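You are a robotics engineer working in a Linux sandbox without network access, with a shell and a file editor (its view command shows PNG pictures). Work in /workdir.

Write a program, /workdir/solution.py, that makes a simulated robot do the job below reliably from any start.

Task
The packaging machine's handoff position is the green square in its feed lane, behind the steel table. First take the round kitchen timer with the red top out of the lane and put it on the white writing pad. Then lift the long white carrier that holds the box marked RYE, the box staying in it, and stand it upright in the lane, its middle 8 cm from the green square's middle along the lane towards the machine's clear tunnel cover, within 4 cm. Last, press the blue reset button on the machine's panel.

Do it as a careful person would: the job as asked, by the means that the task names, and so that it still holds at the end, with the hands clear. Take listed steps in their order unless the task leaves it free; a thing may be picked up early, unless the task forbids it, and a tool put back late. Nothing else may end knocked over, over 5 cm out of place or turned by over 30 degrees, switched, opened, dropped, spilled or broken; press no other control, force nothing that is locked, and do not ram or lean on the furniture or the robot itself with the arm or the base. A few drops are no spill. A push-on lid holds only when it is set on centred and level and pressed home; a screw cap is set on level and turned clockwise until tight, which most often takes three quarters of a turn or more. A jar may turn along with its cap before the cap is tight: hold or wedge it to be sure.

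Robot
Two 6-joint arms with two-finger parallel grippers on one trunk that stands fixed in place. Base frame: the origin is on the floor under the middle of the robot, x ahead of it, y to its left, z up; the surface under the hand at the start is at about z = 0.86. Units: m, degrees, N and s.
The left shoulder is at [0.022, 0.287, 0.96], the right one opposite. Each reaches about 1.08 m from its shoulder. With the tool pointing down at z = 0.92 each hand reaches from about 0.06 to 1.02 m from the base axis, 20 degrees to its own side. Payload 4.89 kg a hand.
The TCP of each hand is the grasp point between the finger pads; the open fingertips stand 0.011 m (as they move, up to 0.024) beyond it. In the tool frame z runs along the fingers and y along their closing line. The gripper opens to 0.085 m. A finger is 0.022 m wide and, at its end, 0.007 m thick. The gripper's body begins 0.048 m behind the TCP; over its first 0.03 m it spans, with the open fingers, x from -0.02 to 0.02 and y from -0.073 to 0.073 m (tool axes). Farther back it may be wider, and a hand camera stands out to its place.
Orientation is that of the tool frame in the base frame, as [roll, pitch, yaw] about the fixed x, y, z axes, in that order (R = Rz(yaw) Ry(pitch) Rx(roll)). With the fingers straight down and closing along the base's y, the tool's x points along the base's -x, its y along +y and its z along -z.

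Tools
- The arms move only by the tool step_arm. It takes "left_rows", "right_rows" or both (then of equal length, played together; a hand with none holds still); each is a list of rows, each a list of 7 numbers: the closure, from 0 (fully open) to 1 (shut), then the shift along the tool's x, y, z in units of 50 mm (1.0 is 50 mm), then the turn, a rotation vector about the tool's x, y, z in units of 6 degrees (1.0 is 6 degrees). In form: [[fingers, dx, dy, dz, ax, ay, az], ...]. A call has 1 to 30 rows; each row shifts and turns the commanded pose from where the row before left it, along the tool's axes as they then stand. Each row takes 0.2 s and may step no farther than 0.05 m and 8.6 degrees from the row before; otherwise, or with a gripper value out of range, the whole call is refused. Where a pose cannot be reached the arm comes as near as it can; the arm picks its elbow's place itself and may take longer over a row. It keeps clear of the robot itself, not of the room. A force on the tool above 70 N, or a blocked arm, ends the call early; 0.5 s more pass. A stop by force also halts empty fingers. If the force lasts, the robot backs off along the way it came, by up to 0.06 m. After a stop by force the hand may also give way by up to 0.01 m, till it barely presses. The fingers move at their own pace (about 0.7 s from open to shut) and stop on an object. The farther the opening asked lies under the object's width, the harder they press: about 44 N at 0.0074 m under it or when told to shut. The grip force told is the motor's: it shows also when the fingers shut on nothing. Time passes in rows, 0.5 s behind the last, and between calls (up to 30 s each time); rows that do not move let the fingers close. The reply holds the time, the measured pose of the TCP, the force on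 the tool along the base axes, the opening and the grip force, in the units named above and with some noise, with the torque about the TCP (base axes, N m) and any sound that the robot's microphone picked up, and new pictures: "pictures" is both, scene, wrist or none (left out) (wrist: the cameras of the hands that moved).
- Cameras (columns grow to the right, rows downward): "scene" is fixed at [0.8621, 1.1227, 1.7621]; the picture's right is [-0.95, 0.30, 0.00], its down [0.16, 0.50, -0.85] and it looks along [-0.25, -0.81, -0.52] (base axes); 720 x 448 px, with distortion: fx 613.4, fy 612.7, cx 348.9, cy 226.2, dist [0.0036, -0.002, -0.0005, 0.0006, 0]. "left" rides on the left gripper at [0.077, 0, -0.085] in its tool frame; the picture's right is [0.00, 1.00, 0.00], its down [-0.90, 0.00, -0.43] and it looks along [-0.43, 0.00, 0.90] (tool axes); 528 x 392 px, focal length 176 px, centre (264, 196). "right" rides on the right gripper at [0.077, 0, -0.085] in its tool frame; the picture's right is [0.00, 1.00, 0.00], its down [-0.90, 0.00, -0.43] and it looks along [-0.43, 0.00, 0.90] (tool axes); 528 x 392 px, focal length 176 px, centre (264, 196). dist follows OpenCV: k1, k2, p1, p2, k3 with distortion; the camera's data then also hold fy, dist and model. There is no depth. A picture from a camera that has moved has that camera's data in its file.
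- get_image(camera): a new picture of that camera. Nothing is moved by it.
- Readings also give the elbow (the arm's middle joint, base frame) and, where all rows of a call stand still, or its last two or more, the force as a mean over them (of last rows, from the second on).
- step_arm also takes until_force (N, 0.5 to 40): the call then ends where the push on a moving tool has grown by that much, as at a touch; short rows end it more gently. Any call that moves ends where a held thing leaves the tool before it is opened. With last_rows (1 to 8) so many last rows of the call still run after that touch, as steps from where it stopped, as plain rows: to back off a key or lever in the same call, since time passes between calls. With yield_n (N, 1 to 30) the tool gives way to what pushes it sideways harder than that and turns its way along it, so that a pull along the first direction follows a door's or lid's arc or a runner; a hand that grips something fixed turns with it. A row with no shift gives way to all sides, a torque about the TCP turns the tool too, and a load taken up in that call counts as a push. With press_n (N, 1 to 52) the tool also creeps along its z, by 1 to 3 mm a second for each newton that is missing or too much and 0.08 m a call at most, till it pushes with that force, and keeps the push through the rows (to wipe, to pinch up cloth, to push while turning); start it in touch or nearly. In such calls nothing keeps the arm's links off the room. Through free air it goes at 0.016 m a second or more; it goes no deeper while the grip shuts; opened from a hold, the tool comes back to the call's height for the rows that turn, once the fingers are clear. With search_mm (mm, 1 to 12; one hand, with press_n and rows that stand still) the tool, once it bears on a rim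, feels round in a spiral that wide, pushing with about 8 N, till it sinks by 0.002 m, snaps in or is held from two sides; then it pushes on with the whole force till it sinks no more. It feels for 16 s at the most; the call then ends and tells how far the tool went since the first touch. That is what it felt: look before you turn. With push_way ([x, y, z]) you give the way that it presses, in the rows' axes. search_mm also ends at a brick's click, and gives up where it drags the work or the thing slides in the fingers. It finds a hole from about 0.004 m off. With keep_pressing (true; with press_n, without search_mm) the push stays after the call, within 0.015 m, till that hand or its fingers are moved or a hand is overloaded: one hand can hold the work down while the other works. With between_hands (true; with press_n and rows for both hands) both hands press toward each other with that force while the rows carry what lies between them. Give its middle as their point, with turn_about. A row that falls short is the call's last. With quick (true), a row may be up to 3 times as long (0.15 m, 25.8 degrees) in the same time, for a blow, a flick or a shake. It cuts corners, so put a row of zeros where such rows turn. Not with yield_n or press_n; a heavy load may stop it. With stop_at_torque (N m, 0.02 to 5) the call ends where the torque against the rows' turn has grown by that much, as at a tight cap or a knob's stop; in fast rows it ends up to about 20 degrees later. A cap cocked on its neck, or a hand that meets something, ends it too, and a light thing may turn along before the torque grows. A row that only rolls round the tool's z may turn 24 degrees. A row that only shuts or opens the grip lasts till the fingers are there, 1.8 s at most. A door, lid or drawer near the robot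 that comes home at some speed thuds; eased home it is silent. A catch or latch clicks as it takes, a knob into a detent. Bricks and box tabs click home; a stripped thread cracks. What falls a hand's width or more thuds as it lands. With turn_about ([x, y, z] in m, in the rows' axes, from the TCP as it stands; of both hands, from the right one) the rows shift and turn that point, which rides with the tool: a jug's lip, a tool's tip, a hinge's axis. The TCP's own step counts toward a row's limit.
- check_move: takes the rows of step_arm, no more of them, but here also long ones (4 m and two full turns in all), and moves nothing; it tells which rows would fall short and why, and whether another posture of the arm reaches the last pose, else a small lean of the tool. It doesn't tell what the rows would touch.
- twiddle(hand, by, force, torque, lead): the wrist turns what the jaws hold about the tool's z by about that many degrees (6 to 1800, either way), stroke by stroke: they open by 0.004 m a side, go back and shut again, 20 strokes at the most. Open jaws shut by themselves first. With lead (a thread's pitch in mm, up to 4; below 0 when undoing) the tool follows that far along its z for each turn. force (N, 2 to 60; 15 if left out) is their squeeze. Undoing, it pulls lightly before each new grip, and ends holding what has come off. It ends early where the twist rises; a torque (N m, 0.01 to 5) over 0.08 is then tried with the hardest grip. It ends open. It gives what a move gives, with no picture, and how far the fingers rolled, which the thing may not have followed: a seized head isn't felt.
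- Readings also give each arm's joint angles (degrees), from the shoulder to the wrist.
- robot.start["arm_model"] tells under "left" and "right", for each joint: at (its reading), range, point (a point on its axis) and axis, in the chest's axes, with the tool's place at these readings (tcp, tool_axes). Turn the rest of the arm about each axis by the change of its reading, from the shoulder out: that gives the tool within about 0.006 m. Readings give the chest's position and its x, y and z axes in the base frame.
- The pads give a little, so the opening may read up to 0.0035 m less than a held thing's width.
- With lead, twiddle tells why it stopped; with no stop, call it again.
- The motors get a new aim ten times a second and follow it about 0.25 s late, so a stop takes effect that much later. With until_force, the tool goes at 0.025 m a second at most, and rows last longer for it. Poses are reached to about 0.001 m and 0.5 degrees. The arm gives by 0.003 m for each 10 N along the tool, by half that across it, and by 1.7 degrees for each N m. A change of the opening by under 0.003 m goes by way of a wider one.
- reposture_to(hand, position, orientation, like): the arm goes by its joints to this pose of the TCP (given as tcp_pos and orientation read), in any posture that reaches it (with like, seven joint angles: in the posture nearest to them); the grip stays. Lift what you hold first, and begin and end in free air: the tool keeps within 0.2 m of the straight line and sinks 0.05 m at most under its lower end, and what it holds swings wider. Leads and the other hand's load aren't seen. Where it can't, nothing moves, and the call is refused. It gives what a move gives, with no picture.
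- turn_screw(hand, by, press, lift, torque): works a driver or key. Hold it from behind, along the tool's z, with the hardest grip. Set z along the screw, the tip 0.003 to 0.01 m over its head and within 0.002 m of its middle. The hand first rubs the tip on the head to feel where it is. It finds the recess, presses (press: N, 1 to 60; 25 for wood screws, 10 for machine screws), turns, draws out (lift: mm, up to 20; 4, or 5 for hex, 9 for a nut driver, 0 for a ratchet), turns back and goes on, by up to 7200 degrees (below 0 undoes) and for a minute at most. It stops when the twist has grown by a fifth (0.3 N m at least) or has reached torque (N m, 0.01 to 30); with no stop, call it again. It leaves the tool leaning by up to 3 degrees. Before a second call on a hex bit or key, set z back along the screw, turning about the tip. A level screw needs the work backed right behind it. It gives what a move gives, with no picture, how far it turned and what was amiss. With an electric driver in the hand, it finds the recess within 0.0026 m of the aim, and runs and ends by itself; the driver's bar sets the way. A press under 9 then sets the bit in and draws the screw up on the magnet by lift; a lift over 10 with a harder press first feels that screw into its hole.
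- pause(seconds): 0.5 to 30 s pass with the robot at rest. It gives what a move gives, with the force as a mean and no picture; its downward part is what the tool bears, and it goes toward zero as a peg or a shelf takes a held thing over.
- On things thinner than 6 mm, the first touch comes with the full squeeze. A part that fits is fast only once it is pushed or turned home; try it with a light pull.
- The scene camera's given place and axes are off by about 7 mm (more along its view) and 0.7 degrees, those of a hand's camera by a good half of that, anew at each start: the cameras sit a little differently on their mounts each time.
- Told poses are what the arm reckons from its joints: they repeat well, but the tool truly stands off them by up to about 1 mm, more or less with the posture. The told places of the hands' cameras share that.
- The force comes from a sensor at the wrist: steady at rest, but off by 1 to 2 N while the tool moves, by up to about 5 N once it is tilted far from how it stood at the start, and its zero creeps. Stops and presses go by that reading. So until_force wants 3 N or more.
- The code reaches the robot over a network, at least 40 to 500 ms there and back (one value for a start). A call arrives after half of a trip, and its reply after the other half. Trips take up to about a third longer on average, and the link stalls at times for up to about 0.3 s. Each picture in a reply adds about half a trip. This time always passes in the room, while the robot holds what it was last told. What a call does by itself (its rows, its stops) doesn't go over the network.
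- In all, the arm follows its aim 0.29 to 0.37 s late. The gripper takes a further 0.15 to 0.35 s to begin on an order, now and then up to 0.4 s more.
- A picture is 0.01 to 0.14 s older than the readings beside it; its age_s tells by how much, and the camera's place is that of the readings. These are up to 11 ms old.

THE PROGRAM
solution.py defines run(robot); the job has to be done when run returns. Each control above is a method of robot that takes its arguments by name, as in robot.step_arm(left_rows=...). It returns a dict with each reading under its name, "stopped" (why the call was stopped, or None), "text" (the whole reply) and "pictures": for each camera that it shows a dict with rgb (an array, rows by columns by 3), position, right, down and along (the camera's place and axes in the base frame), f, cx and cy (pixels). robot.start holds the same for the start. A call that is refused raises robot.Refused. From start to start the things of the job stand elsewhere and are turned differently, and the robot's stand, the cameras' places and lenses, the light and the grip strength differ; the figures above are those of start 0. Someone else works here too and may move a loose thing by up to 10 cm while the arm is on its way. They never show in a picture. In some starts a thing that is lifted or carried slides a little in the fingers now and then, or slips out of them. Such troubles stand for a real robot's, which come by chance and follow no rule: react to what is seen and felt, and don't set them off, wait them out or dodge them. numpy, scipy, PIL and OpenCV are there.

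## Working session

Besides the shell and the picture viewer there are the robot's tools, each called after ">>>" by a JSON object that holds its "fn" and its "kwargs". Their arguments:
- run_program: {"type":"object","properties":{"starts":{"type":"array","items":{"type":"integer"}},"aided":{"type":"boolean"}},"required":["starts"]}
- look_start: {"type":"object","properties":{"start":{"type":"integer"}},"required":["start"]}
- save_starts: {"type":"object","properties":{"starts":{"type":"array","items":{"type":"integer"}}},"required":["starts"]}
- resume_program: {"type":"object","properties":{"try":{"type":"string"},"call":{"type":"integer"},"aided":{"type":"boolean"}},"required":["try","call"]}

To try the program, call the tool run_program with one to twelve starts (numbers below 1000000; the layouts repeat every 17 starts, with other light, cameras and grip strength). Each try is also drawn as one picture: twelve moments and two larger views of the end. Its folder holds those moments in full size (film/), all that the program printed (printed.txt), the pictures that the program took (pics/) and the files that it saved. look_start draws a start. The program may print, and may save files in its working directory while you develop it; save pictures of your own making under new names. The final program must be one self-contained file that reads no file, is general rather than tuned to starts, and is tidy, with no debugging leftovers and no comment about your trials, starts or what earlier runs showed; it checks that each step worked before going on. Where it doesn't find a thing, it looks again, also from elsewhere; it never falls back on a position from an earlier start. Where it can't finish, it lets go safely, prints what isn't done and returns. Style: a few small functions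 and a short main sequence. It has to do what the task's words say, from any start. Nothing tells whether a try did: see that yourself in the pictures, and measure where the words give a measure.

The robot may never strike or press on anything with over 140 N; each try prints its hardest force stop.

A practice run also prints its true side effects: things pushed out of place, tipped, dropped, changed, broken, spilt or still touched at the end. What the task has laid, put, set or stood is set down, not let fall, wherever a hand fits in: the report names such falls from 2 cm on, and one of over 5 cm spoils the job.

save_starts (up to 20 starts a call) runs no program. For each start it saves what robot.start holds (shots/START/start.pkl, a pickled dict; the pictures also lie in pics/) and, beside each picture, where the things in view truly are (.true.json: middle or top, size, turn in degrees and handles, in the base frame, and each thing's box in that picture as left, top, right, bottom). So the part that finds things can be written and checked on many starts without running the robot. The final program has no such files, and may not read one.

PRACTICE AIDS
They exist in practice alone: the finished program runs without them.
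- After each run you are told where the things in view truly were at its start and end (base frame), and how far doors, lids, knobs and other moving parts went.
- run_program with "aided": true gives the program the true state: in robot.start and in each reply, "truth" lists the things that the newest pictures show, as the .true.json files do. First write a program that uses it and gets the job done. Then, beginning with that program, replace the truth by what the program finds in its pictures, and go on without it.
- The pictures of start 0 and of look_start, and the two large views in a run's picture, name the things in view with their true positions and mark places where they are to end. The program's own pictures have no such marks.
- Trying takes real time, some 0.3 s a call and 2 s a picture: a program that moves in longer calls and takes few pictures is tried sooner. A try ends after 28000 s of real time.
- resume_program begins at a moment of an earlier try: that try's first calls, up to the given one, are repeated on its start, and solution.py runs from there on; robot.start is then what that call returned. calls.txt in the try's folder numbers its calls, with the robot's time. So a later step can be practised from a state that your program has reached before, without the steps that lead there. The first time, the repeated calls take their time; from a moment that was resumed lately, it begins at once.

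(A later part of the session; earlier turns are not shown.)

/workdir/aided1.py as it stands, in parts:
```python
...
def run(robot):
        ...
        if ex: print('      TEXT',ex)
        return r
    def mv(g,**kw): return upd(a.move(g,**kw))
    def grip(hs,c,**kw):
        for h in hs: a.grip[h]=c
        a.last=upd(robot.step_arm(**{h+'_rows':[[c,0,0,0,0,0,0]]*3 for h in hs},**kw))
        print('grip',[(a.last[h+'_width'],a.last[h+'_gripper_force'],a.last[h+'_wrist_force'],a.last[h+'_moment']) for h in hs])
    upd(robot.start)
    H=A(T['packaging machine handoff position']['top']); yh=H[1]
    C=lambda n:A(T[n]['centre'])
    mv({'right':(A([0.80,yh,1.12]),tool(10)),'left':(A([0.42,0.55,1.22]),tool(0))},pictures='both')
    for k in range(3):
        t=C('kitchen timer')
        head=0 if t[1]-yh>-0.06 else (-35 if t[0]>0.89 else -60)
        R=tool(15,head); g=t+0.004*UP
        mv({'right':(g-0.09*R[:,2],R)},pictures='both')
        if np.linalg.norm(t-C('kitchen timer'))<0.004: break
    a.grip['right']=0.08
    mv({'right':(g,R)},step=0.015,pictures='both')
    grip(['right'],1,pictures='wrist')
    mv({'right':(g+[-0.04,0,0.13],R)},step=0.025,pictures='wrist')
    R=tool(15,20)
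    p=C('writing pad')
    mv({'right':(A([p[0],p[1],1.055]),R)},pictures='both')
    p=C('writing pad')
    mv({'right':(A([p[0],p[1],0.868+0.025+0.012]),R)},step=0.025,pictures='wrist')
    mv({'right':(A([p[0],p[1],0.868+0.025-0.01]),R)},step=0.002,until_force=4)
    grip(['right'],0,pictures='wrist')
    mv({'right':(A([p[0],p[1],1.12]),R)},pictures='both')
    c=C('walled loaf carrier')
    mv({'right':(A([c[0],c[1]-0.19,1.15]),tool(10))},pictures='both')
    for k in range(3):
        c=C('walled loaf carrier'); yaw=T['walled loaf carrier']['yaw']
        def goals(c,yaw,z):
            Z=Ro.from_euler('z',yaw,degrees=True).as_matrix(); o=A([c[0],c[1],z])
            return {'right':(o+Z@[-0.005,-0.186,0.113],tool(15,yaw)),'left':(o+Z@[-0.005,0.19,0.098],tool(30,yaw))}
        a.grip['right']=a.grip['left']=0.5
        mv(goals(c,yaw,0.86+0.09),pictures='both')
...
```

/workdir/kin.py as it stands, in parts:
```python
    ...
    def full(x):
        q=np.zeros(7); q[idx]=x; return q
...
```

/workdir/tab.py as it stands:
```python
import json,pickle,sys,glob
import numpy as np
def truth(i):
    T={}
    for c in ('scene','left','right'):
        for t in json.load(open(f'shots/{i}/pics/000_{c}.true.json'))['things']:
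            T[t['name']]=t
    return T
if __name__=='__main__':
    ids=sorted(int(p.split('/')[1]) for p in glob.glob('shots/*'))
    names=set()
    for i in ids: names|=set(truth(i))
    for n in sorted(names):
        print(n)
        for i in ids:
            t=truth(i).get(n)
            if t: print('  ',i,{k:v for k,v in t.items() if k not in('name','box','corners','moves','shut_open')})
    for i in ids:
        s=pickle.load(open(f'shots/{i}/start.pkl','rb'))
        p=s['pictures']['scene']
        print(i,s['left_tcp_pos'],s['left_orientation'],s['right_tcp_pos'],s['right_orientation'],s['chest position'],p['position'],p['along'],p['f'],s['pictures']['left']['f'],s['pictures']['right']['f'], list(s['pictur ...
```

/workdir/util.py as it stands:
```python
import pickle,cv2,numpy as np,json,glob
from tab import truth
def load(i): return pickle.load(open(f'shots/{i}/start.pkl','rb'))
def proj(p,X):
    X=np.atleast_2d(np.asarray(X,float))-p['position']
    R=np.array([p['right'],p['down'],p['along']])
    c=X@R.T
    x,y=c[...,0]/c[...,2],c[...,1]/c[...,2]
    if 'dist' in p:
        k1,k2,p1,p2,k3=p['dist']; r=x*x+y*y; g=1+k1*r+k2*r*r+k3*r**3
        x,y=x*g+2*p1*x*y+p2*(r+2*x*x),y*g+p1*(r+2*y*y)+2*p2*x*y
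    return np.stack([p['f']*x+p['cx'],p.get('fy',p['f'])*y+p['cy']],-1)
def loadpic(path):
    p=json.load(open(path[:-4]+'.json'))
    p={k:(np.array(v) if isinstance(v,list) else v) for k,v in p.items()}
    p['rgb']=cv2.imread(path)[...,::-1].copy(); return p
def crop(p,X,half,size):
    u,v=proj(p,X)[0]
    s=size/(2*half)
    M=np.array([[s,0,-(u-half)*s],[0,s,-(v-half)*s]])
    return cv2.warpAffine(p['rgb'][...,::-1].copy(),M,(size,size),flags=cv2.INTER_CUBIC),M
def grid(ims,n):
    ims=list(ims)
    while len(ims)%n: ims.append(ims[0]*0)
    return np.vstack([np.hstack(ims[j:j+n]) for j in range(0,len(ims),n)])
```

View /workdir/v/a.png

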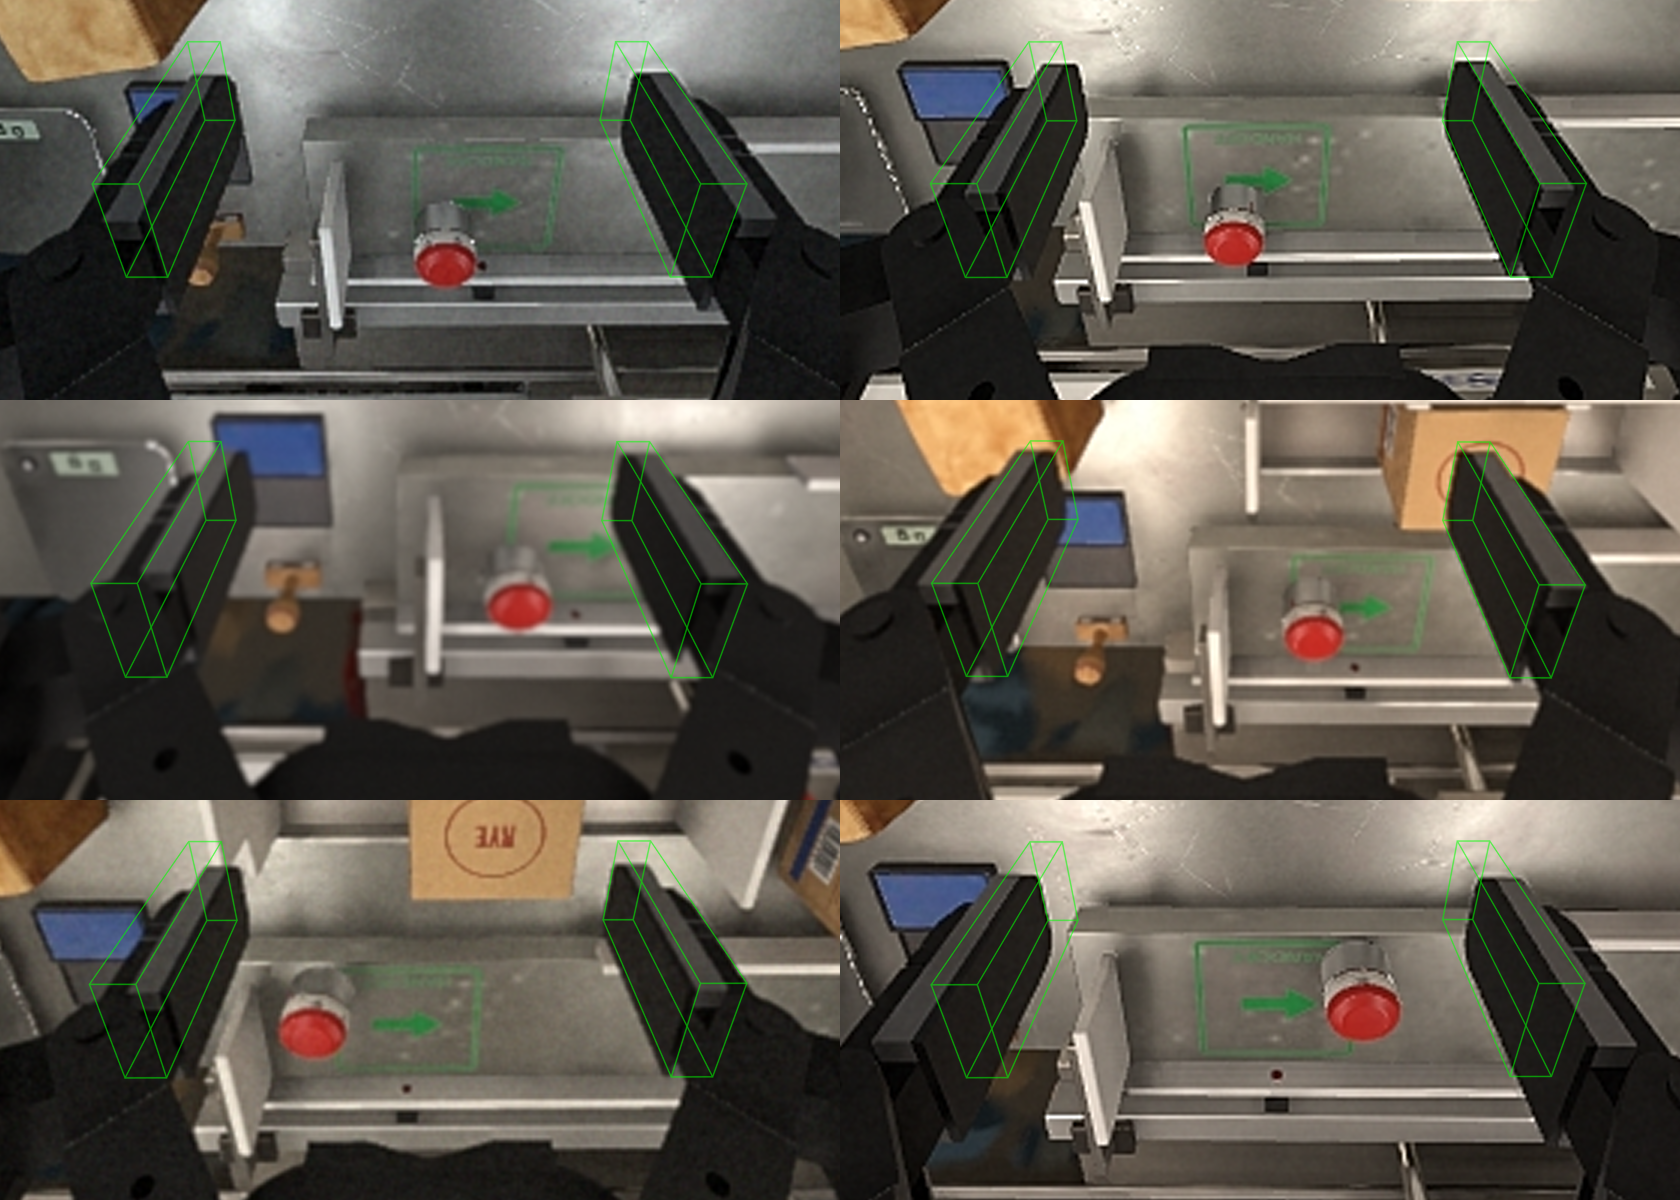

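>>> {"fn": "save_starts", "kwargs": {"starts": [17,18,19,20,21,22,23,24,25,26,27,28,29,30,31,32,33,34,35,36]}}

```text
shots/17: start.pkl, pics/000_scene.true.json, pics/000_right.true.json, pics/000_left.true.json
shots/18: start.pkl, pics/000_scene.true.json, pics/000_right.true.json, pics/000_left.true.json
shots/19: start.pkl, pics/000_scene.true.json, pics/000_right.true.json, pics/000_left.true.json
shots/20: start.pkl, pics/000_scene.true.json, pics/000_right.true.json, pics/000_left.true.json
shots/21: start.pkl, pics/000_scene.true.json, pics/000_right.true.json, pics/000_left.true.json
shots/22: start.pkl, pics/000_scene.true.json, pics/000_right.true.json, pics/000_left.true.json
shots/23: start.pkl, pics/000_scene.true.json, pics/000_right.true.json, pics/000_left.true.json
shots/24: start.pkl, pics/000_scene.true.json, pics/000_right.true.json, pics/000_left.true.json
shots/25: start.pkl, pics/000_scene.true.json, pics/000_right.true.json, pics/000_left.true.json
shots/26: start.pkl, pics/000_scene.true.json, pics/000_right.true.json, pics/000_left.true.json
shots/27: start.pkl, pics/000_scene.true.json, pics/000_right.true.json, pics/000_left.true.json
shots/28: start.pkl, pics/000_scene.true.json, pics/000_right.true.json, pics/000_left.true.json
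shots/29: start.pkl, pics/000_scene.true.json, pics/000_right.true.json, pics/000_left.true.json
shots/30: start.pkl, pics/000_scene.true.json, pics/000_right.true.json, pics/000_left.true.json
shots/31: start.pkl, pics/000_scene.true.json, pics/000_right.true.json, pics/000_left.true.json
shots/32: start.pkl, pics/000_scene.true.json, pics/000_right.true.json, pics/000_left.true.json
shots/33: start.pkl, pics/000_scene.true.json, pics/000_right.true.json, pics/000_left.true.json
shots/34: start.pkl, pics/000_scene.true.json, pics/000_right.true.json, pics/000_left.true.json
shots/35: start.pkl, pics/000_scene.true.json, pics/000_right.true.json, pics/000_left.true.json
shots/36: start.pkl, pics/000_scene.true.json, pics/000_right.true.json, pics/000_left.true.json
```

>>> {"fn": "save_starts", "kwargs": {"starts": [37,38,39,40,41,42,43,44,45,46,47,48,49,50,51,52,53,54,55,56]}}

```text
shots/37: start.pkl, pics/000_scene.true.json, pics/000_right.true.json, pics/000_left.true.json
shots/38: start.pkl, pics/000_scene.true.json, pics/000_right.true.json, pics/000_left.true.json
shots/39: start.pkl, pics/000_scene.true.json, pics/000_right.true.json, pics/000_left.true.json
shots/40: start.pkl, pics/000_scene.true.json, pics/000_right.true.json, pics/000_left.true.json
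shots/41: start.pkl, pics/000_scene.true.json, pics/000_right.true.json, pics/000_left.true.json
shots/42: start.pkl, pics/000_scene.true.json, pics/000_right.true.json, pics/000_left.true.json
shots/43: start.pkl, pics/000_scene.true.json, pics/000_right.true.json, pics/000_left.true.json
shots/44: start.pkl, pics/000_scene.true.json, pics/000_right.true.json, pics/000_left.true.json
shots/45: start.pkl, pics/000_scene.true.json, pics/000_right.true.json, pics/000_left.true.json
shots/46: start.pkl, pics/000_scene.true.json, pics/000_right.true.json, pics/000_left.true.json
shots/47: start.pkl, pics/000_scene.true.json, pics/000_right.true.json, pics/000_left.true.json
shots/48: start.pkl, pics/000_scene.true.json, pics/000_right.true.json, pics/000_left.true.json
shots/49: start.pkl, pics/000_scene.true.json, pics/000_right.true.json, pics/000_left.true.json
shots/50: start.pkl, pics/000_scene.true.json, pics/000_right.true.json, pics/000_left.true.json
shots/51: start.pkl, pics/000_scene.true.json, pics/000_right.true.json, pics/000_left.true.json
shots/52: start.pkl, pics/000_scene.true.json, pics/000_right.true.json, pics/000_left.true.json
shots/53: start.pkl, pics/000_scene.true.json, pics/000_right.true.json, pics/000_left.true.json
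shots/54: start.pkl, pics/000_scene.true.json, pics/000_right.true.json, pics/000_left.true.json
shots/55: start.pkl, pics/000_scene.true.json, pics/000_right.true.json, pics/000_left.true.json
shots/56: start.pkl, pics/000_scene.true.json, pics/000_right.true.json, pics/000_left.true.json
```

```bash
cd /workdir; python3 - <<'E'
from util import *
for i in (0,17,34,51,3,20,37,54):
    T=truth(i); s=load(i); print(i,[T[n].get('centre',T[n].get('top')) for n in ('kitchen timer','writing pad','walled loaf carrier','packaging machine handoff position')], s['right_tcp_pos'], s['pictures']['scene']['position'],s['pictures']['scene']['dist'])
D=np.array([load(i)['pictures']['scene']['dist'] for i in range(57)]); print(D.min(0),D.max(0))
print(set(load(i)['pictures'][h]['f'] for i in range(57) for h in ('left','right')), set(load(i)['pictures']['scene'].get('model') for i in range(57)))
ims=[]
for i in range(17,57,2):
    m=cv2.resize(load(i)['pictures']['left']['rgb'][...,::-1],None,fx=.6,fy=.6,interpolation=cv2.INTER_AREA); cv2.putText(m,str(i),(5,20),0,.6,(0,255,255),1); ims.append(m)
cv2.imwrite('v/a.png',grid(ims,5))
E
```

```text
0 [[0.909, -0.264, 0.917], [0.28, 0.215, 0.864], [0.462, -0.151, 0.929], [0.88, -0.22, 0.9]] [0.4786, -0.2913, 1.2226] [0.8621 1.1227 1.7621] [ 0.0036 -0.002  -0.0005  0.0006  0.    ]
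17 [[0.909, -0.264, 0.917], [0.28, 0.215, 0.864], [0.462, -0.151, 0.929], [0.88, -0.22, 0.9]] [0.5127, -0.2256, 1.2094] [1.0007 0.6818 1.6553] [ 0.0036 -0.002  -0.0005  0.0006  0.    ]
34 [[0.909, -0.264, 0.917], [0.28, 0.215, 0.864], [0.462, -0.151, 0.929], [0.88, -0.22, 0.9]] [0.4911, -0.2703, 1.2506] [1.0607 0.3666 1.8588] [ 0.0036 -0.002  -0.0005  0.0006  0.    ]
51 [[0.909, -0.264, 0.917], [0.28, 0.215, 0.864], [0.462, -0.151, 0.929], [0.88, -0.22, 0.9]] [0.338, -0.647, 1.2791] [0.7847 0.7434 1.6375] [ 0.0036 -0.002  -0.0005  0.0006  0.    ]
3 [[0.909, -0.341, 0.917], [0.322, -0.007, 0.864], [0.545, -0.314, 0.929], [0.88, -0.27, 0.9]] [0.5546, -0.436, 1.2162] [0.9164 0.4758 1.7096] [ 0.0036 -0.002  -0.0005  0.0006  0.    ]
20 [[0.909, -0.341, 0.917], [0.322, -0.007, 0.864], [0.545, -0.315, 0.929], [0.88, -0.27, 0.9]] [0.4872, -0.277, 1.238] [ 0.4632 -0.8677  1.7916] [ 0.0036 -0.002  -0.0005  0.0006  0.    ]
37 [[0.909, -0.341, 0.917], [0.322, -0.007, 0.864], [0.545, -0.314, 0.929], [0.88, -0.27, 0.9]] [0.4794, -0.2902, 1.2208] [0.8989 0.384  1.8042] [ 0.0036 -0.002  -0.0005  0.0006  0.    ]
54 [[0.909, -0.341, 0.917], [0.322, -0.007, 0.864], [0.545, -0.314, 0.929], [0.88, -0.27, 0.9]] [0.4744, -0.299, 1.2407] [ 1.0321 -0.7951  1.7217] [ 0.0036 -0.002  -0.0005  0.0006  0.    ]
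[ 0.0036 -0.002  -0.0005  0.0006  0.    ] [ 0.0036 -0.002  -0.0005  0.0006  0.    ]
{176.5} {'radial'}
```

View /workdir/v/a.png

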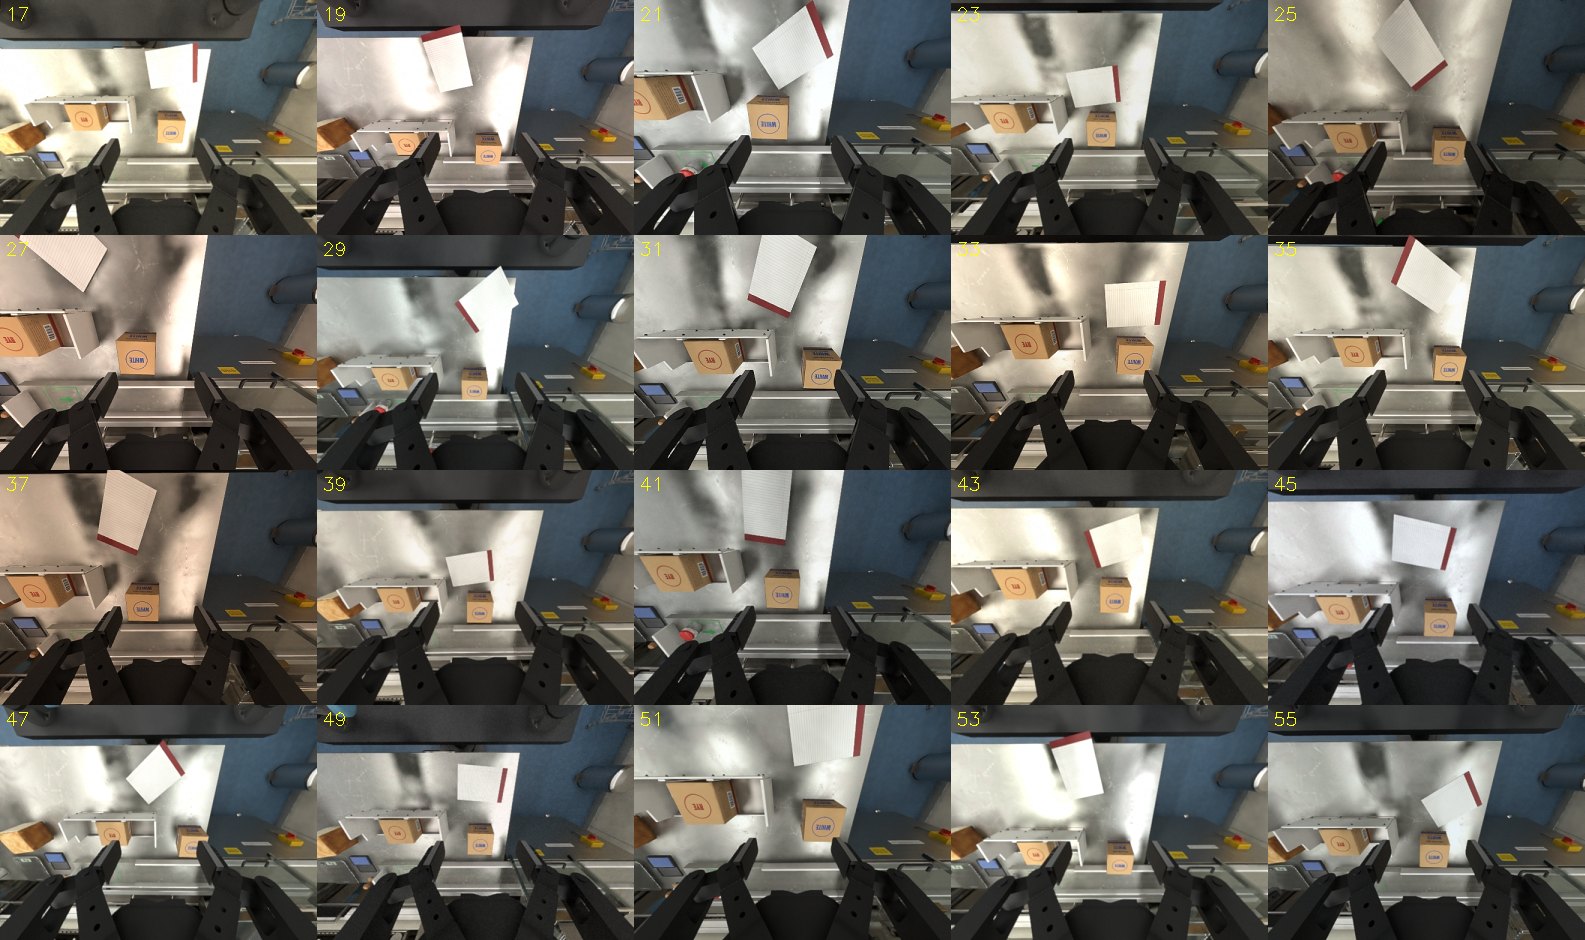

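```bash
cd /workdir; cat > p1.py <<'E'
import cv2
import numpy as np
from scipy.ndimage import map_coordinates
from scipy.spatial.transform import Rotation

TABLE_Z=0.86; LANE_Z=0.90
class View:
    def __init__(self, picture, shift=0.0):
        rgb = picture["rgb"].astype(np.float32) + 8
        grey = rgb.mean(2)
        steel = rgb[(grey >= np.percentile(grey, 40)) & (rgb.max(2) < 255) & (rgb.min(2) > 0.6 * rgb.max(2))]
        rgb /= np.median(steel / steel.mean(1, keepdims=True), 0)
        r, g, b = np.moveaxis(np.log(cv2.GaussianBlur(rgb, (0, 0), 0.7)), 2, 0)
        self.r,self.g,self.b=r,g,b
        self.light = (r + g + b) / 3
        self.eye = np.array(picture["position"]) + shift
        self.axes = np.array([picture["right"], picture["down"], picture["along"]])
        self.focal = picture["f"]
        self.centre = np.array([picture["cx"], picture["cy"]]) - 0.5
    def pixels(self,points):
        local = (points - self.eye) @ self.axes.T
        return self.focal * local[..., :2] / np.maximum(local[..., 2:], 1e-4) + self.centre
    def read(self, channel, points):
        p=self.pixels(points)
        return map_coordinates(channel,[p[...,1],p[...,0]],order=1,cval=np.nan)

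def best_fit(score, guess, spread, rounds=10, count=300):
    rng = np.random.default_rng(0)
    best, spread = np.array([guess], float), np.array(spread, float)
    for _ in range(rounds):
        tried = np.vstack([best, best[rng.integers(len(best), size=count)] + spread * rng.uniform(-1, 1, (count, len(spread)))])
        scores = score(tried)
        best = tried[np.argsort(-scores)[:6]]
        spread = spread*0.6
    return best[0], scores.max()

def line(a,b,n): return np.linspace(a,b,n)
def finger_edges(P,half=0.0426):
    x,ch,cz,zt,t,dy=P
    h=half+dy
    E=[((x,h+.001,zt-cz),(x,h+.006,zt-cz),(1,0,1),4),((x-ch,h,zt),(-x+ch,h,zt),(0,-1,0),4),((-x,h,zt-cz-.002),(-x,h,-.018),(0,-1,0),8),((x,h+t,zt-cz-.001),(x,h+t,-.002),(0,1,0),3)]
    p=np.vstack([line(a,b,n) for a,b,o,n in E]); o=np.vstack([[o]*n for a,b,o,n in E])*0.0008
    m=np.array([1,-1,1])
    return np.vstack([p,p*m]),np.vstack([o,o*m])
P0=[.011,.005,.005,.011,.007,0]
def fscore(v,tcp,R,P,s):
    p,o=finger_edges(P)
    q=p[None]-s[:,None]
    a=v.read(v.light,tcp+(q+o)@R.T); b=v.read(v.light,tcp+(q-o)@R.T)
    return np.tanh(2*(np.exp(a)-np.exp(b))/200).mean(1)
def calib(v,tcp,R,P=P0):
    return best_fit(lambda s:fscore(v,tcp,R,P,s),[0,0,0],[.014,.014,.018],count=1000)
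def hand(s,h): return np.array(s[h+'_tcp_pos']),Rotation.from_euler('xyz',s[h+'_orientation'],degrees=True).as_matrix()
E
cat > t1.py <<'E'
from p1 import *
from util import *
import time
np.set_printoptions(precision=1,suppress=True,linewidth=200)
D=[]
t0=time.time()
for i in range(57):
    s=load(i)
    for h in ('left','right'):
        v=View(s['pictures'][h]); tcp,R=hand(s,h)
        sh,sc=calib(v,tcp,R); D.append((i,h,v,tcp,R,sh,sc))
print(time.time()-t0)
S=np.array([d[5] for d in D])*1000; print(S.mean(0),S.std(0),S.min(0),S.max(0)); print(np.sort([d[6] for d in D])[:10]*100)
# mean rectified fingers: inner plane (x,z) and front plane (y,z)
ims=[]
for sg in (1,-1):
    X,Z=np.meshgrid(np.arange(-.02,.02,.0001),np.arange(.02,-.035,-.0001))
    pts=np.stack([X,X*0+sg*.0426,Z],-1)
    m=np.nanmean([d[2].read(d[2].light,d[3]+(pts-d[5])@d[4].T) for d in D],0); ims.append(m)
    pts=np.stack([X*0+.011,sg*(X+.0426),Z],-1)
    m=np.nanmean([d[2].read(d[2].light,d[3]+(pts-d[5])@d[4].T) for d in D],0); ims.append(m)
m=np.hstack(ims); m=cv2.cvtColor(np.clip(np.exp(m)*1.7,0,255).astype(np.uint8),cv2.COLOR_GRAY2BGR)
m[::50,::5]=(0,255,0); m[::5,::50]=(0,255,0)
cv2.imwrite('v/a.png',m)
E
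python3 t1.py
```

```text
11.753249645233154
[ 0.5  0.3 -1.4] [3.4 2.3 4.5] [ -8.4  -5.6 -10.7] [12.   5.7 11.6]
[31.1 33.7 33.9 34.3 35.3 35.3 36.2 36.6 36.9 37.2]
```

View /workdir/v/a.png

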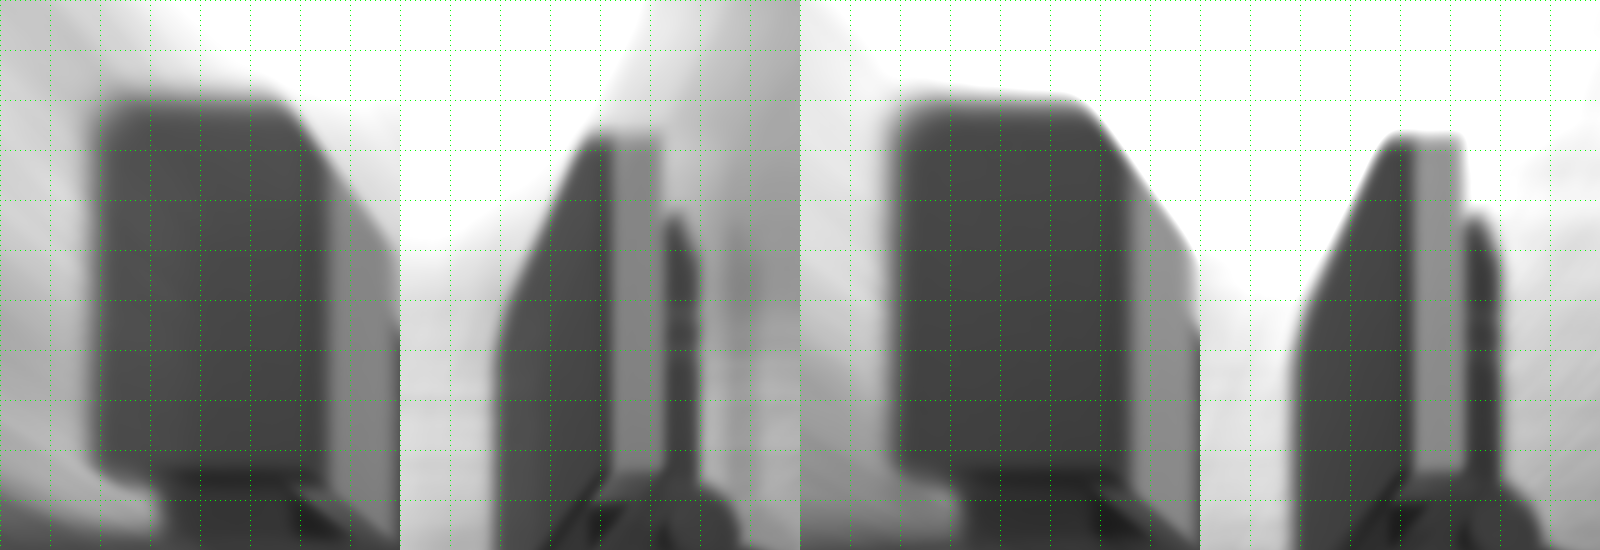

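```bash
cd /workdir; cat > t2.py <<'E'
from p1 import *
from util import *
np.set_printoptions(precision=2,suppress=True,linewidth=200)
C={}
acc={}
for i in range(57):
    s=load(i); T=truth(i)
    for h in ('left','right'):
        v=View(s['pictures'][h]); tcp,R=hand(s,h)
        sh,sc=calib(v,tcp,R); v.eye=v.eye+R@sh
        for n,z,hh in (('writing pad',.868,'left'),('small rye bread box',.975,'right'),('packaging machine handoff position',.9,'right'),('kitchen timer',.957,'right'),('small white bread box',.97,'left'),('bread block',.978,'right')):
            if h!=hh or n not in T: continue
            t=T[n]; c=np.array(t.get('centre',t.get('top'))); c[2]=z
            X,Y=np.meshgrid(np.arange(-.125,.125,.0005),np.arange(-.125,.125,.0005),indexing='ij')
            yaw=t['yaw'] if n=='writing pad' else 0
            P=np.stack([X,Y,X*0],-1)@Rotation.from_euler('z',yaw,degrees=True).as_matrix().T+c
            acc.setdefault(n,[]).append(np.stack([v.read(ch,P) for ch in (v.b,v.g,v.r)],-1).astype(np.float16))
ims=[]
for n,L in acc.items():
    m=np.nanmedian(np.array(L,np.float32),0); m=np.clip(np.exp(m),0,255).astype(np.uint8); m[10::40,::5]=(255,0,0); m[::5,10::40]=(255,0,0); ims.append(m)
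cv2.imwrite('v/a.png',grid(ims,3))
for nm,n,x,y in (('strip','writing pad',0,.094),('paper','writing pad',0,0),('brown','small rye bread box',.045,.045),('ring','small rye bread box',0,.036),('arrow','packaging machine handoff position',0,.025),('line','packaging machine handoff position',-.02,.075),('timer','kitchen timer',0,0),('bread','bread block',0,0)):
    a=np.array([m[int(250+x*2000),int(250+y*2000)] for m in acc[n]],float); a=a[~np.isnan(a[:,0])]
    q=[0,10,50,90,100]
    print(nm,'r-g',np.percentile(a[:,2]-a[:,1],q),'g-b',np.percentile(a[:,1]-a[:,0],q),'L',np.percentile(np.exp(a.mean(1)),q).round())
E
python3 t2.py 2>&1 | grep -v Warn
```

```text
strip r-g [0.51 0.57 0.69 0.75 0.78] g-b [-0.07 -0.06 -0.05 -0.03 -0.  ] L [ 64.  71.  93. 110. 138.]
paper r-g [-0.07 -0.03 -0.01 -0.    0.02] g-b [-0.11 -0.05 -0.02 -0.02  0.  ] L [179. 199. 233. 260. 263.]
brown r-g [-0.    0.18  0.19  0.2   0.2 ] g-b [-0.04  0.27  0.29  0.3   0.31] L [ 74. 123. 144. 171. 263.]
ring r-g [0.01 0.2  0.23 0.31 0.39] g-b [0.   0.25 0.28 0.3  0.32] L [ 31. 113. 136. 167. 259.]
arrow r-g [-0.89 -0.78 -0.58 -0.16 -0.  ] g-b [-0.03  0.11  0.4   0.48  0.52] L [ 39.  75.  89. 115. 232.]
line r-g [-0.26 -0.23 -0.18 -0.05  0.59] g-b [-0.02  0.04  0.16  0.2   0.22] L [ 31.  86. 108. 131. 240.]
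timer r-g [-0.03  1.07  1.27  1.34  1.36] g-b [-0.02  0.02  0.06  0.09  0.11] L [ 34.  63.  77.  94. 155.]
bread r-g [0.16 0.17 0.18 0.19 0.2 ] g-b [0.31 0.31 0.32 0.34 0.35] L [141. 150. 166. 183. 190.]
```

View /workdir/v/a.png

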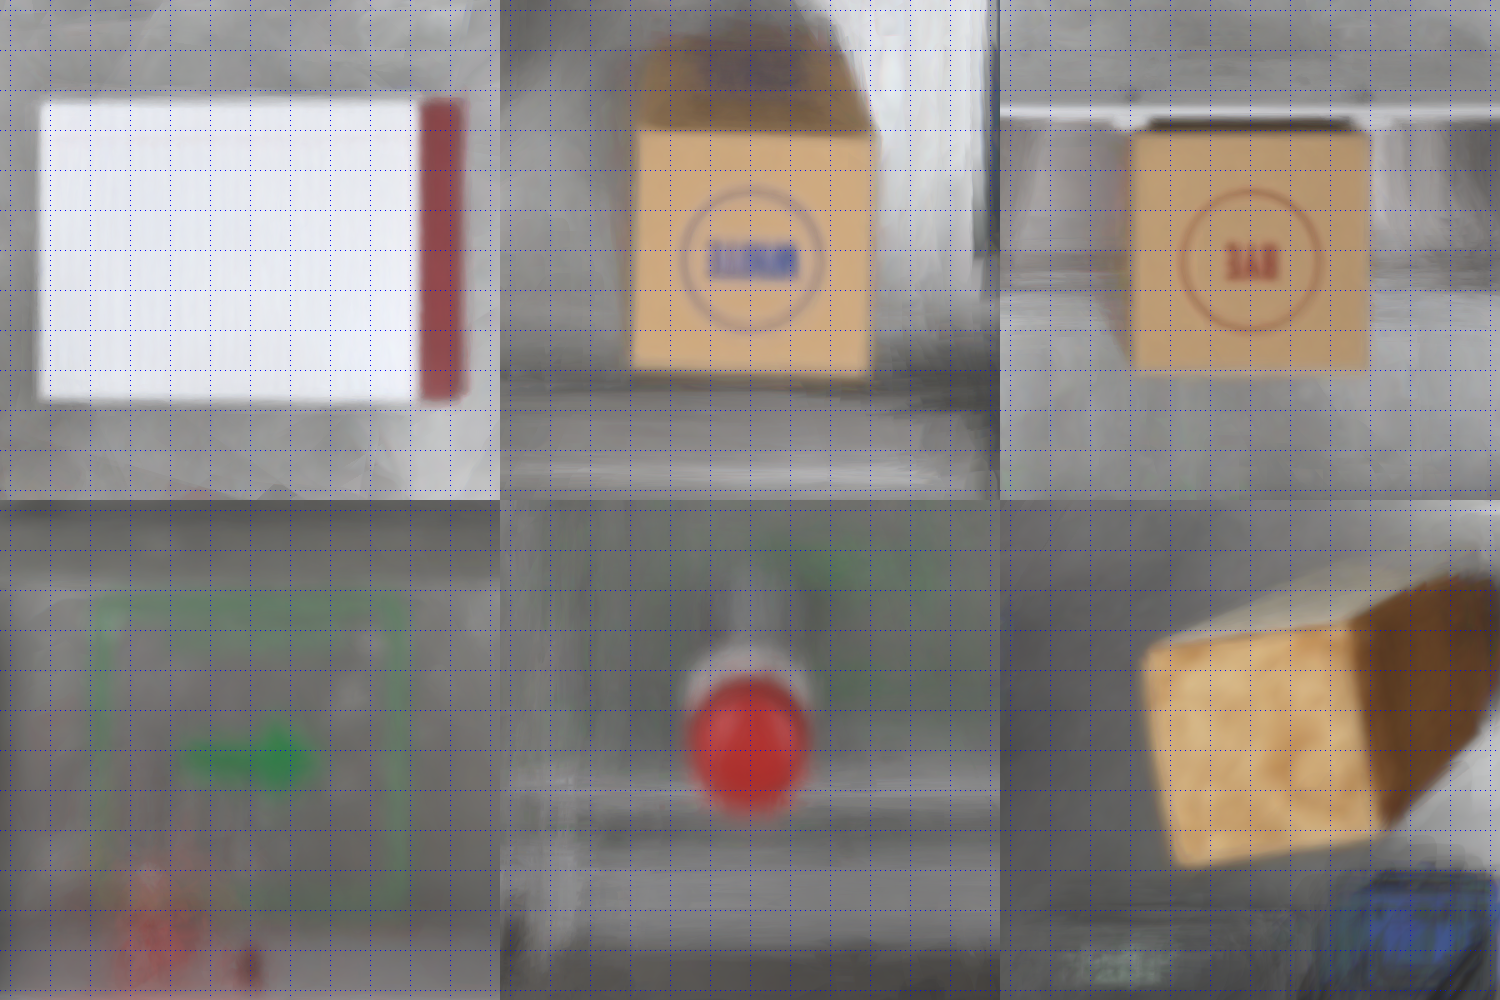

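```bash
cd /workdir; cat > part1.py <<'E'
"""Move the timer from the feed lane to the pad, stand the RYE carrier in the lane, press RESET.

Lengths are in metres and angles in degrees. A thing's pose is [x, y, z, roll, pitch, yaw] of
the middle of its foot; a hand's pose is (position, rotation matrix). Both are in the base frame.
"""
import itertools

import cv2
import numpy as np
from scipy.ndimage import map_coordinates
from scipy.spatial import cKDTree
from scipy.spatial.transform import Rotation

HANDS = ("left", "right")
SIDE = {"left": 1, "right": -1}
UP = np.array([0.0, 0.0, 1.0])
ATTEMPTS = 5

TABLE_Z = 0.86
LANE_Z = TABLE_Z + 0.04
PAD_Z = TABLE_Z + 0.008
LANE_HALF_WIDTH = 0.095
SQUARE_HALF = 0.075
PAD_HALF = np.array([0.074, 0.105])
TIMER_RADIUS = 0.031
TIMER_CAP_HEIGHT = 0.055
BOX_TOP = 0.115

CELL = 0.003
GRID = np.stack(np.meshgrid(np.arange(0.1, 1.1, CELL), np.arange(-0.9, 0.7, CELL), indexing="ij"), -1)


# ---------------------------------------------------------------- geometry

def placed(poses, points):
    """Base-frame places of a thing's own points, for one pose or for many."""
    poses = np.asarray(poses, float)
    axes = Rotation.from_euler("xyz", poses[..., 3:], degrees=True).as_matrix()
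    origin = poses[:3] if poses.ndim == 1 else poses[:, None, :3]
    return np.asarray(points, float) @ np.swapaxes(axes, -1, -2) + origin


def axes_of(pose):
    return Rotation.from_euler("xyz", pose[3:], degrees=True).as_matrix()


def relative(pose, point):
    """A base-frame point in a thing's own frame."""
    return (point[..., :3] - pose[:3]) @ axes_of(pose)


def upright(xy, z, yaw=0.0):
    return np.array([xy[0], xy[1], z, 0.0, 0.0, yaw])


def outline(edges, spacing):
    """Points along (start, end, normal) edges, and the normal at each of them."""
    runs = [np.linspace(a, b, 2 + int(np.linalg.norm(np.subtract(a, b)) / spacing)) for a, b, _ in edges]
    return np.vstack(runs), np.vstack([[edge[2]] * len(run) for edge, run in zip(edges, runs)])


def best_fit(score, guess, spread, count=400):
    """Maximise a batched score round a guess, by sampling ever closer to the best so far."""
    rng = np.random.default_rng(0)
    best, spread = np.array([guess], float), np.array(spread, float)
    for shrink in 0.6 ** np.arange(11):
        steps = shrink * spread * rng.uniform(-1, 1, (count, len(spread)))
        tried = np.vstack([best, best[rng.integers(len(best), size=count)] + steps])
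        scores = score(tried)
        best = tried[np.argsort(-scores)[:6]]
    return best[0], scores.max()


# ---------------------------------------------------------------- seeing

class View:
    """A picture, balanced so that the steel is grey, as log brightness and colour channels."""

    def __init__(self, picture, shift=0.0):
        rgb = picture["rgb"].astype(np.float32) + 8
        high, low = rgb.max(2), rgb.min(2)
        steel = rgb[(high >= np.percentile(high, 40)) & (high < 255) & (low > 0.6 * high)]
        if len(steel):
            rgb /= np.median(steel / steel.mean(1, keepdims=True), 0)
        r, g, b = np.moveaxis(np.log(cv2.GaussianBlur(rgb, (0, 0), 0.7)), 2, 0)
        self.light = np.exp((r + g + b) / 3) / 255
        self.red = r - g - abs(g - b)
        self.green = g - np.maximum(r, b)
        self.blue = b - np.maximum(r, g)
        self.brown = np.float32((r - g > 0.09) & (g - b > 0.14))
        self.eye = np.array(picture["position"]) + shift
        self.axes = np.array([picture["right"], picture["down"], picture["along"]])
        self.focal = picture["f"]
        self.centre = np.array([picture["cx"], picture["cy"]]) - 0.5

    def read(self, channel, points, outside=np.nan):
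        """The channel's values where these base-frame points show."""
        local = (points - self.eye) @ self.axes.T
        pixel = self.focal * local[..., :2] / np.maximum(local[..., 2:], 1e-4) + self.centre
        return map_coordinates(channel, [pixel[..., 1], pixel[..., 0]], order=1, cval=outside)

    def contrast(self, channel, poses, here, there):
        """How much higher the channel is at a thing's points `here` than at its points `there`."""
        return np.nan_to_num(self.read(channel, placed(poses, here)) - self.read(channel, placed(poses, there)))

    def from_above(self, channel, z):
        """The channel laid out on GRID, true to scale for what lies at height z."""
        return self.read(channel, np.dstack([GRID, np.full(GRID.shape[:2], z)]), outside=0.0)


def patches(mask):
    """Middle, length, width and long side's direction of each patch in a mask on GRID."""
    for contour in cv2.findContours(np.uint8(mask), cv2.RETR_EXTERNAL, cv2.CHAIN_APPROX_NONE)[0]:
        middle, size, angle = cv2.minAreaRect(np.float32(GRID[contour[:, 0, 1], contour[:, 0, 0]]))
        yield np.array(middle), max(size) + CELL, min(size) + CELL, angle + 90 * (size[1] > size[0])


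def peak(scores):
    """Place and value of the highest score on GRID."""
    cell = np.unravel_index(scores.argmax(), scores.shape)
    return GRID[cell], scores[cell]


def mount_error(views, poses):
    """How far a hand's camera sits off its told place (tool axes), from the open fingers' outline."""
    points, normals = outline([
        ((0.011, 0.0425, 0.0068), (0.011, 0.0480, 0.0068), (1, 0, 1)),
        ((0.006, 0.0426, 0.0105), (-0.008, 0.0426, 0.0105), (0, -1, 0)),
        ((-0.011, 0.0426, 0.006), (-0.011, 0.0426, -0.022), (0, -1, 0)),
        ((0.011, 0.0491, 0.0055), (0.011, 0.0491, 0.000), (0, 1, 0)),
        ((0.011, 0.0526, -0.007), (0.011, 0.0526, -0.024), (0, 1, 0))], 0.002)
    points, normals = (np.vstack([half, half * [1, -1, 1]]) for half in (points, 0.0008 * normals))

    def score(shifts):
        total = 0
        for view, (tcp, axes) in zip(views, poses):
            beside, on = (view.read(view.light, tcp + (points + way * normals - shifts[:, None]) @ axes.T, 0.0)
                          for way in (1, -1))
            total += np.tanh(3 * (beside - on)).mean(1)
        return total
    return best_fit(score, np.zeros(3), [0.015, 0.015, 0.02], 1500)[0]


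def find_lane(view):
    """Pose of the green square; its y axis runs along the lane, towards the tunnel."""
    half, cells = SQUARE_HALF, round(2 * SQUARE_HALF / CELL)
    green = np.clip(view.from_above(view.green, LANE_Z), 0, 0.15)
    frame = np.pad(np.zeros((cells - 3, cells - 3), np.float32), 2, constant_values=1)
    middle, _ = peak(cv2.filter2D(green - cv2.blur(green, (15, 15)), -1, frame))
    points, normals = outline([((-half, s * half, 0), (half, s * half, 0), (0, s, 0)) for s in (1, -1)]
                              + [((s * half, -half, 0), (s * half, half, 0), (s, 0, 0)) for s in (1, -1)], 0.005)

    def score(poses):
        return np.mean([np.tanh(5 * view.contrast(view.green, poses, points, points + gap * normals)).mean(1)
                        for gap in (-0.009, -0.005, 0.005, 0.009)], 0)
    pose, quality = best_fit(score, upright(middle, LANE_Z), [0.02, 0.02, 0, 0, 0, 12], 200)
    Q['lane']=quality
    return pose if quality > 0.12 else None


def find_timer(view, lane):
    """Pose of the timer standing in the lane or on the table, from its round red top."""
    found = []
    for z in (LANE_Z, (TABLE_Z + PAD_Z) / 2):
        for middle, length, width, _ in patches(view.from_above(view.red, z + TIMER_CAP_HEIGHT) > 0.45):
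            pose = upright(middle, z)
            across = relative(lane, pose)[0]
            supported = across < LANE_HALF_WIDTH and (across > -LANE_HALF_WIDTH) == (z == LANE_Z)
            misfit = abs(width - 2 * TIMER_RADIUS)
            if supported and misfit < 0.012 and length < 0.09:
                found.append((misfit, pose)); Q['timer']=(width,length)
    return min(found, key=lambda item: item[0])[1] if found else None


def find_pad(view):
    """Pose of the pad's top: its red binding, and the side of it on which the paper lies."""
    x, y = PAD_HALF
    edge, normals = outline([((-x, -y, 0), (x, -y, 0), (0, -1, 0))]
                            + [((s * x, -y, 0), (s * x, 0.075, 0), (s, 0, 0)) for s in (1, -1)], 0.008)
    binding, outward = outline([((-x, b, 0), (x, b, 0), (0, s, 0)) for b, s in ((0.084, -1), (y, 1))]
                               + [((s * x, 0.088, 0), (s * x, 0.101, 0), (s, 0, 0)) for s in (1, -1)], 0.006)
    paper = np.array(list(itertools.product(np.linspace(-0.06, 0.06, 5), np.linspace(-0.09, 0.07, 6), [0])))

    def score(poses):
        step = view.contrast(view.light, poses, edge - 0.003 * normals, edge + 0.003 * normals)
        slope = view.contrast(view.light, poses, edge - 0.009 * normals, edge - 0.003 * normals)
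        red = view.contrast(view.red, poses, binding - 0.003 * outward, binding + 0.003 * outward)
        return (np.tanh(15 * abs(step)) - np.tanh(15 * abs(slope))).mean(1) + 2 * np.tanh(2 * red).mean(1)

    found = []
    for middle, length, width, angle in patches(view.from_above(view.red, PAD_Z) > 0.28):
        if 0.08 < length < 0.18 and 0.014 < width < 0.042:
            for yaw in (angle, angle + 180):
                guess = upright(placed(upright(middle, PAD_Z, yaw), [0, -0.095, 0]), PAD_Z, yaw)
                slack = 0.01 + max(x - length / 2, 0)
                pose, quality = best_fit(score, guess, [slack, slack, 0, 0, 0, 4], 150)
                whiteness = np.median(view.read(view.light, placed(pose, paper), 0.0)) / np.median(view.light)
                found.append((quality, pose, whiteness))
    Q['pad']=sorted([(round(f[0],2),round(float(f[2]),2)) for f in found],reverse=True)
    return max(found, key=lambda item: item[0])[1] if found else None


CARRIER_RIMS = [((-0.067, -0.175, 0.118), (-0.067, 0.19, 0.118), (1, 0, 0)),
                ((-0.06, 0.189, 0.118), (0.066, 0.189, 0.118), (0, 1, 0)),
                ((-0.065, -0.186, 0.138), (0.016, -0.186, 0.138), (0, 1, 0)),
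                ((0.026, -0.186, 0.08), (0.064, -0.186, 0.08), (0, 1, 0)),
                ((0.07, -0.17, 0.04), (0.07, -0.1, 0.04), (1, 0, 0)),
                ((0.07, 0.1, 0.04), (0.07, 0.17, 0.04), (1, 0, 0))]


def fit_carrier(views, guess, spread, count=600):
    """Pose of the carrier near a guess, from the bright tops of its walls."""
    rim, normals = outline(CARRIER_RIMS, 0.01)

    def score(poses):
        return np.mean([np.tanh(6 * view.contrast(view.light, poses, rim + way * 0.0015 * normals, rim + way * 0.007 * normals)).mean(1)
                        for view in views for way in (1, -1)], 0)
    pose, quality = best_fit(score, guess, spread, count)
    Q['carrier']=quality
    return pose if quality > 0.2 else None


def find_carrier(view):
    """Pose of the carrier round the brown box that has red lettering on its top."""
    brown = cv2.blur(view.from_above(view.brown, TABLE_Z + BOX_TOP), (33, 33))
    red = view.from_above(view.red, TABLE_Z + BOX_TOP)
    lettering = cv2.blur(red, (7, 7)) - cv2.blur(red, (19, 19))
    middle, strength = peak(lettering * (brown > 0.85))
    Q['rye']=strength
    if strength < 0.08:
        return None
    return fit_carrier([view], upright(middle, TABLE_Z), [0.02, 0.06, 0, 0, 0, 30], 1500)
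Q={}
E
cat > t3.py <<'E'
from part1 import *
from util import *
import time,sys
np.set_printoptions(precision=1,suppress=True,linewidth=200)
from p1 import hand
def err(p,t,mod=360):
    if p is None: return None
    c=t.get('centre',t.get('top')); return np.r_[(p[:2]-c[:2])*1000,(p[5]-t['yaw']+mod/2)%mod-mod/2]
R_={}
t0=time.time()
for i in range(57):
    s=load(i); T=truth(i)
    lane=upright(T['packaging machine handoff position']['top'],.9)
    for h in ('left','right','scene'):
        v=View(s['pictures'][h])
        if h!='scene':
            P=hand(s,h); sh=mount_error([v],[P]); v.eye=v.eye+P[1]@sh; R_.setdefault(('mount',h),[]).append((i,sh*1000,0))
        for k,f,n,mod in (('lane',find_lane,'packaging machine handoff position',90),('timer',lambda v:find_timer(v,lane),'kitchen timer',1e-9),('pad',find_pad,'writing pad',360),('carrier',find_carrier,'walled loaf carrier',360)):
            Q.clear(); e=err(f(v),T[n],mod); R_.setdefault((k,h),[]).append((i,e,dict(Q)))
print(time.time()-t0)
pickle.dump(R_,open('v/r.pkl','wb'))
for (k,h),L in sorted(R_.items()):
    E=np.array([e for i,e,q in L if e is not None]); lim=45 if h=='scene' else 15
    ok=np.abs(E[:,:2]).max(1)<lim
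    print(k,h,'found',len(E),'bad',(~ok).sum(),'mean',E[ok].mean(0),'sd',E[ok].std(0),'max',np.abs(E[ok]).max(0))
    for i,e,q in [l for l in L if l[1] is not None and np.abs(l[1][:2]).max()>=lim][:5]: print('     ',i,e,q)
E
python3 t3.py
```

```text
170.356383562088
carrier left found 19 bad 0 mean [ 1.9 -0.2  0.1] sd [1.9 4.  0.4] max [ 5.9 11.5  0.9]
carrier right found 54 bad 1 mean [ 1.8  0.9 -0.1] sd [1.2 1.8 0.3] max [4.7 5.  0.9]
      16 [  1.5 -22.6  -0.2] {'rye': np.float32(0.118776485), 'carrier': np.float32(0.4050218)}
carrier scene found 57 bad 0 mean [4.8 0.6 0.1] sd [10.2 10.3  0.4] max [28.9 31.   1.1]
lane left found 19 bad 0 mean [ 1.2 -0.9 -0.1] sd [3.3 4.5 0.6] max [ 9.4 10.5  2. ]
lane right found 56 bad 0 mean [ 1.5 -0.6 -0.1] sd [3.2 2.4 0.6] max [8.5 5.8 1.7]
lane scene found 57 bad 0 mean [2.6 0.2 0.1] sd [11.  11.2  0.5] max [28.  30.7  1.4]
mount left found 57 bad 0 mean [-0.4 -0.4 -0.5] sd [2.9 2.2 3.8] max [7.5 5.7 9.2]
mount right found 57 bad 0 mean [ 0.3  0.3 -0.1] sd [2.7 2.  4.1] max [ 6.4  4.4 11.8]
pad left found 56 bad 1 mean [0.1 0.3 0. ] sd [1.7 1.7 0.4] max [4.8 4.5 1.1]
      27 [ 274.1 -211.3 -133.3] {'pad': [(np.float32(0.84), 1.25), (np.float32(0.82), 1.62)]}
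pad right found 43 bad 1 mean [ 0.8 -0.1 -0.1] sd [2.5 3.5 0.6] max [6.6 6.6 1.8]
      48 [ 174.5  -72.6 -178.7] {'pad': [(np.float32(1.65), 1.09), (np.float32(1.62), 0.0)]}
pad scene found 56 bad 1 mean [3.5 0.4 0. ] sd [10.7 10.4  0.5] max [30.  31.4  1.3]
      54 [-116.5  460.5   25.5] {'pad': [(np.float32(1.07), 0.52), (np.float32(1.07), 0.52), (np.float32(1.06), 0.55), (np.float32(1.04), 0.61), (np.float32(0.72), 1.06), (np.float32(0.67), 0.94)]}
timer left found 4 bad 0 mean [-2.7  1.5 -0. ] sd [5.7 6.2 0. ] max [8.8 7.7 0. ]
timer right found 55 bad 0 mean [-0.3 -0.7 -0. ] sd [4.1 2.4 0. ] max [9.5 8.  0. ]
timer scene found 57 bad 0 mean [ 2.6  1.5 -0. ] sd [10.9 12.8  0. ] max [26.  41.5  0. ]
```

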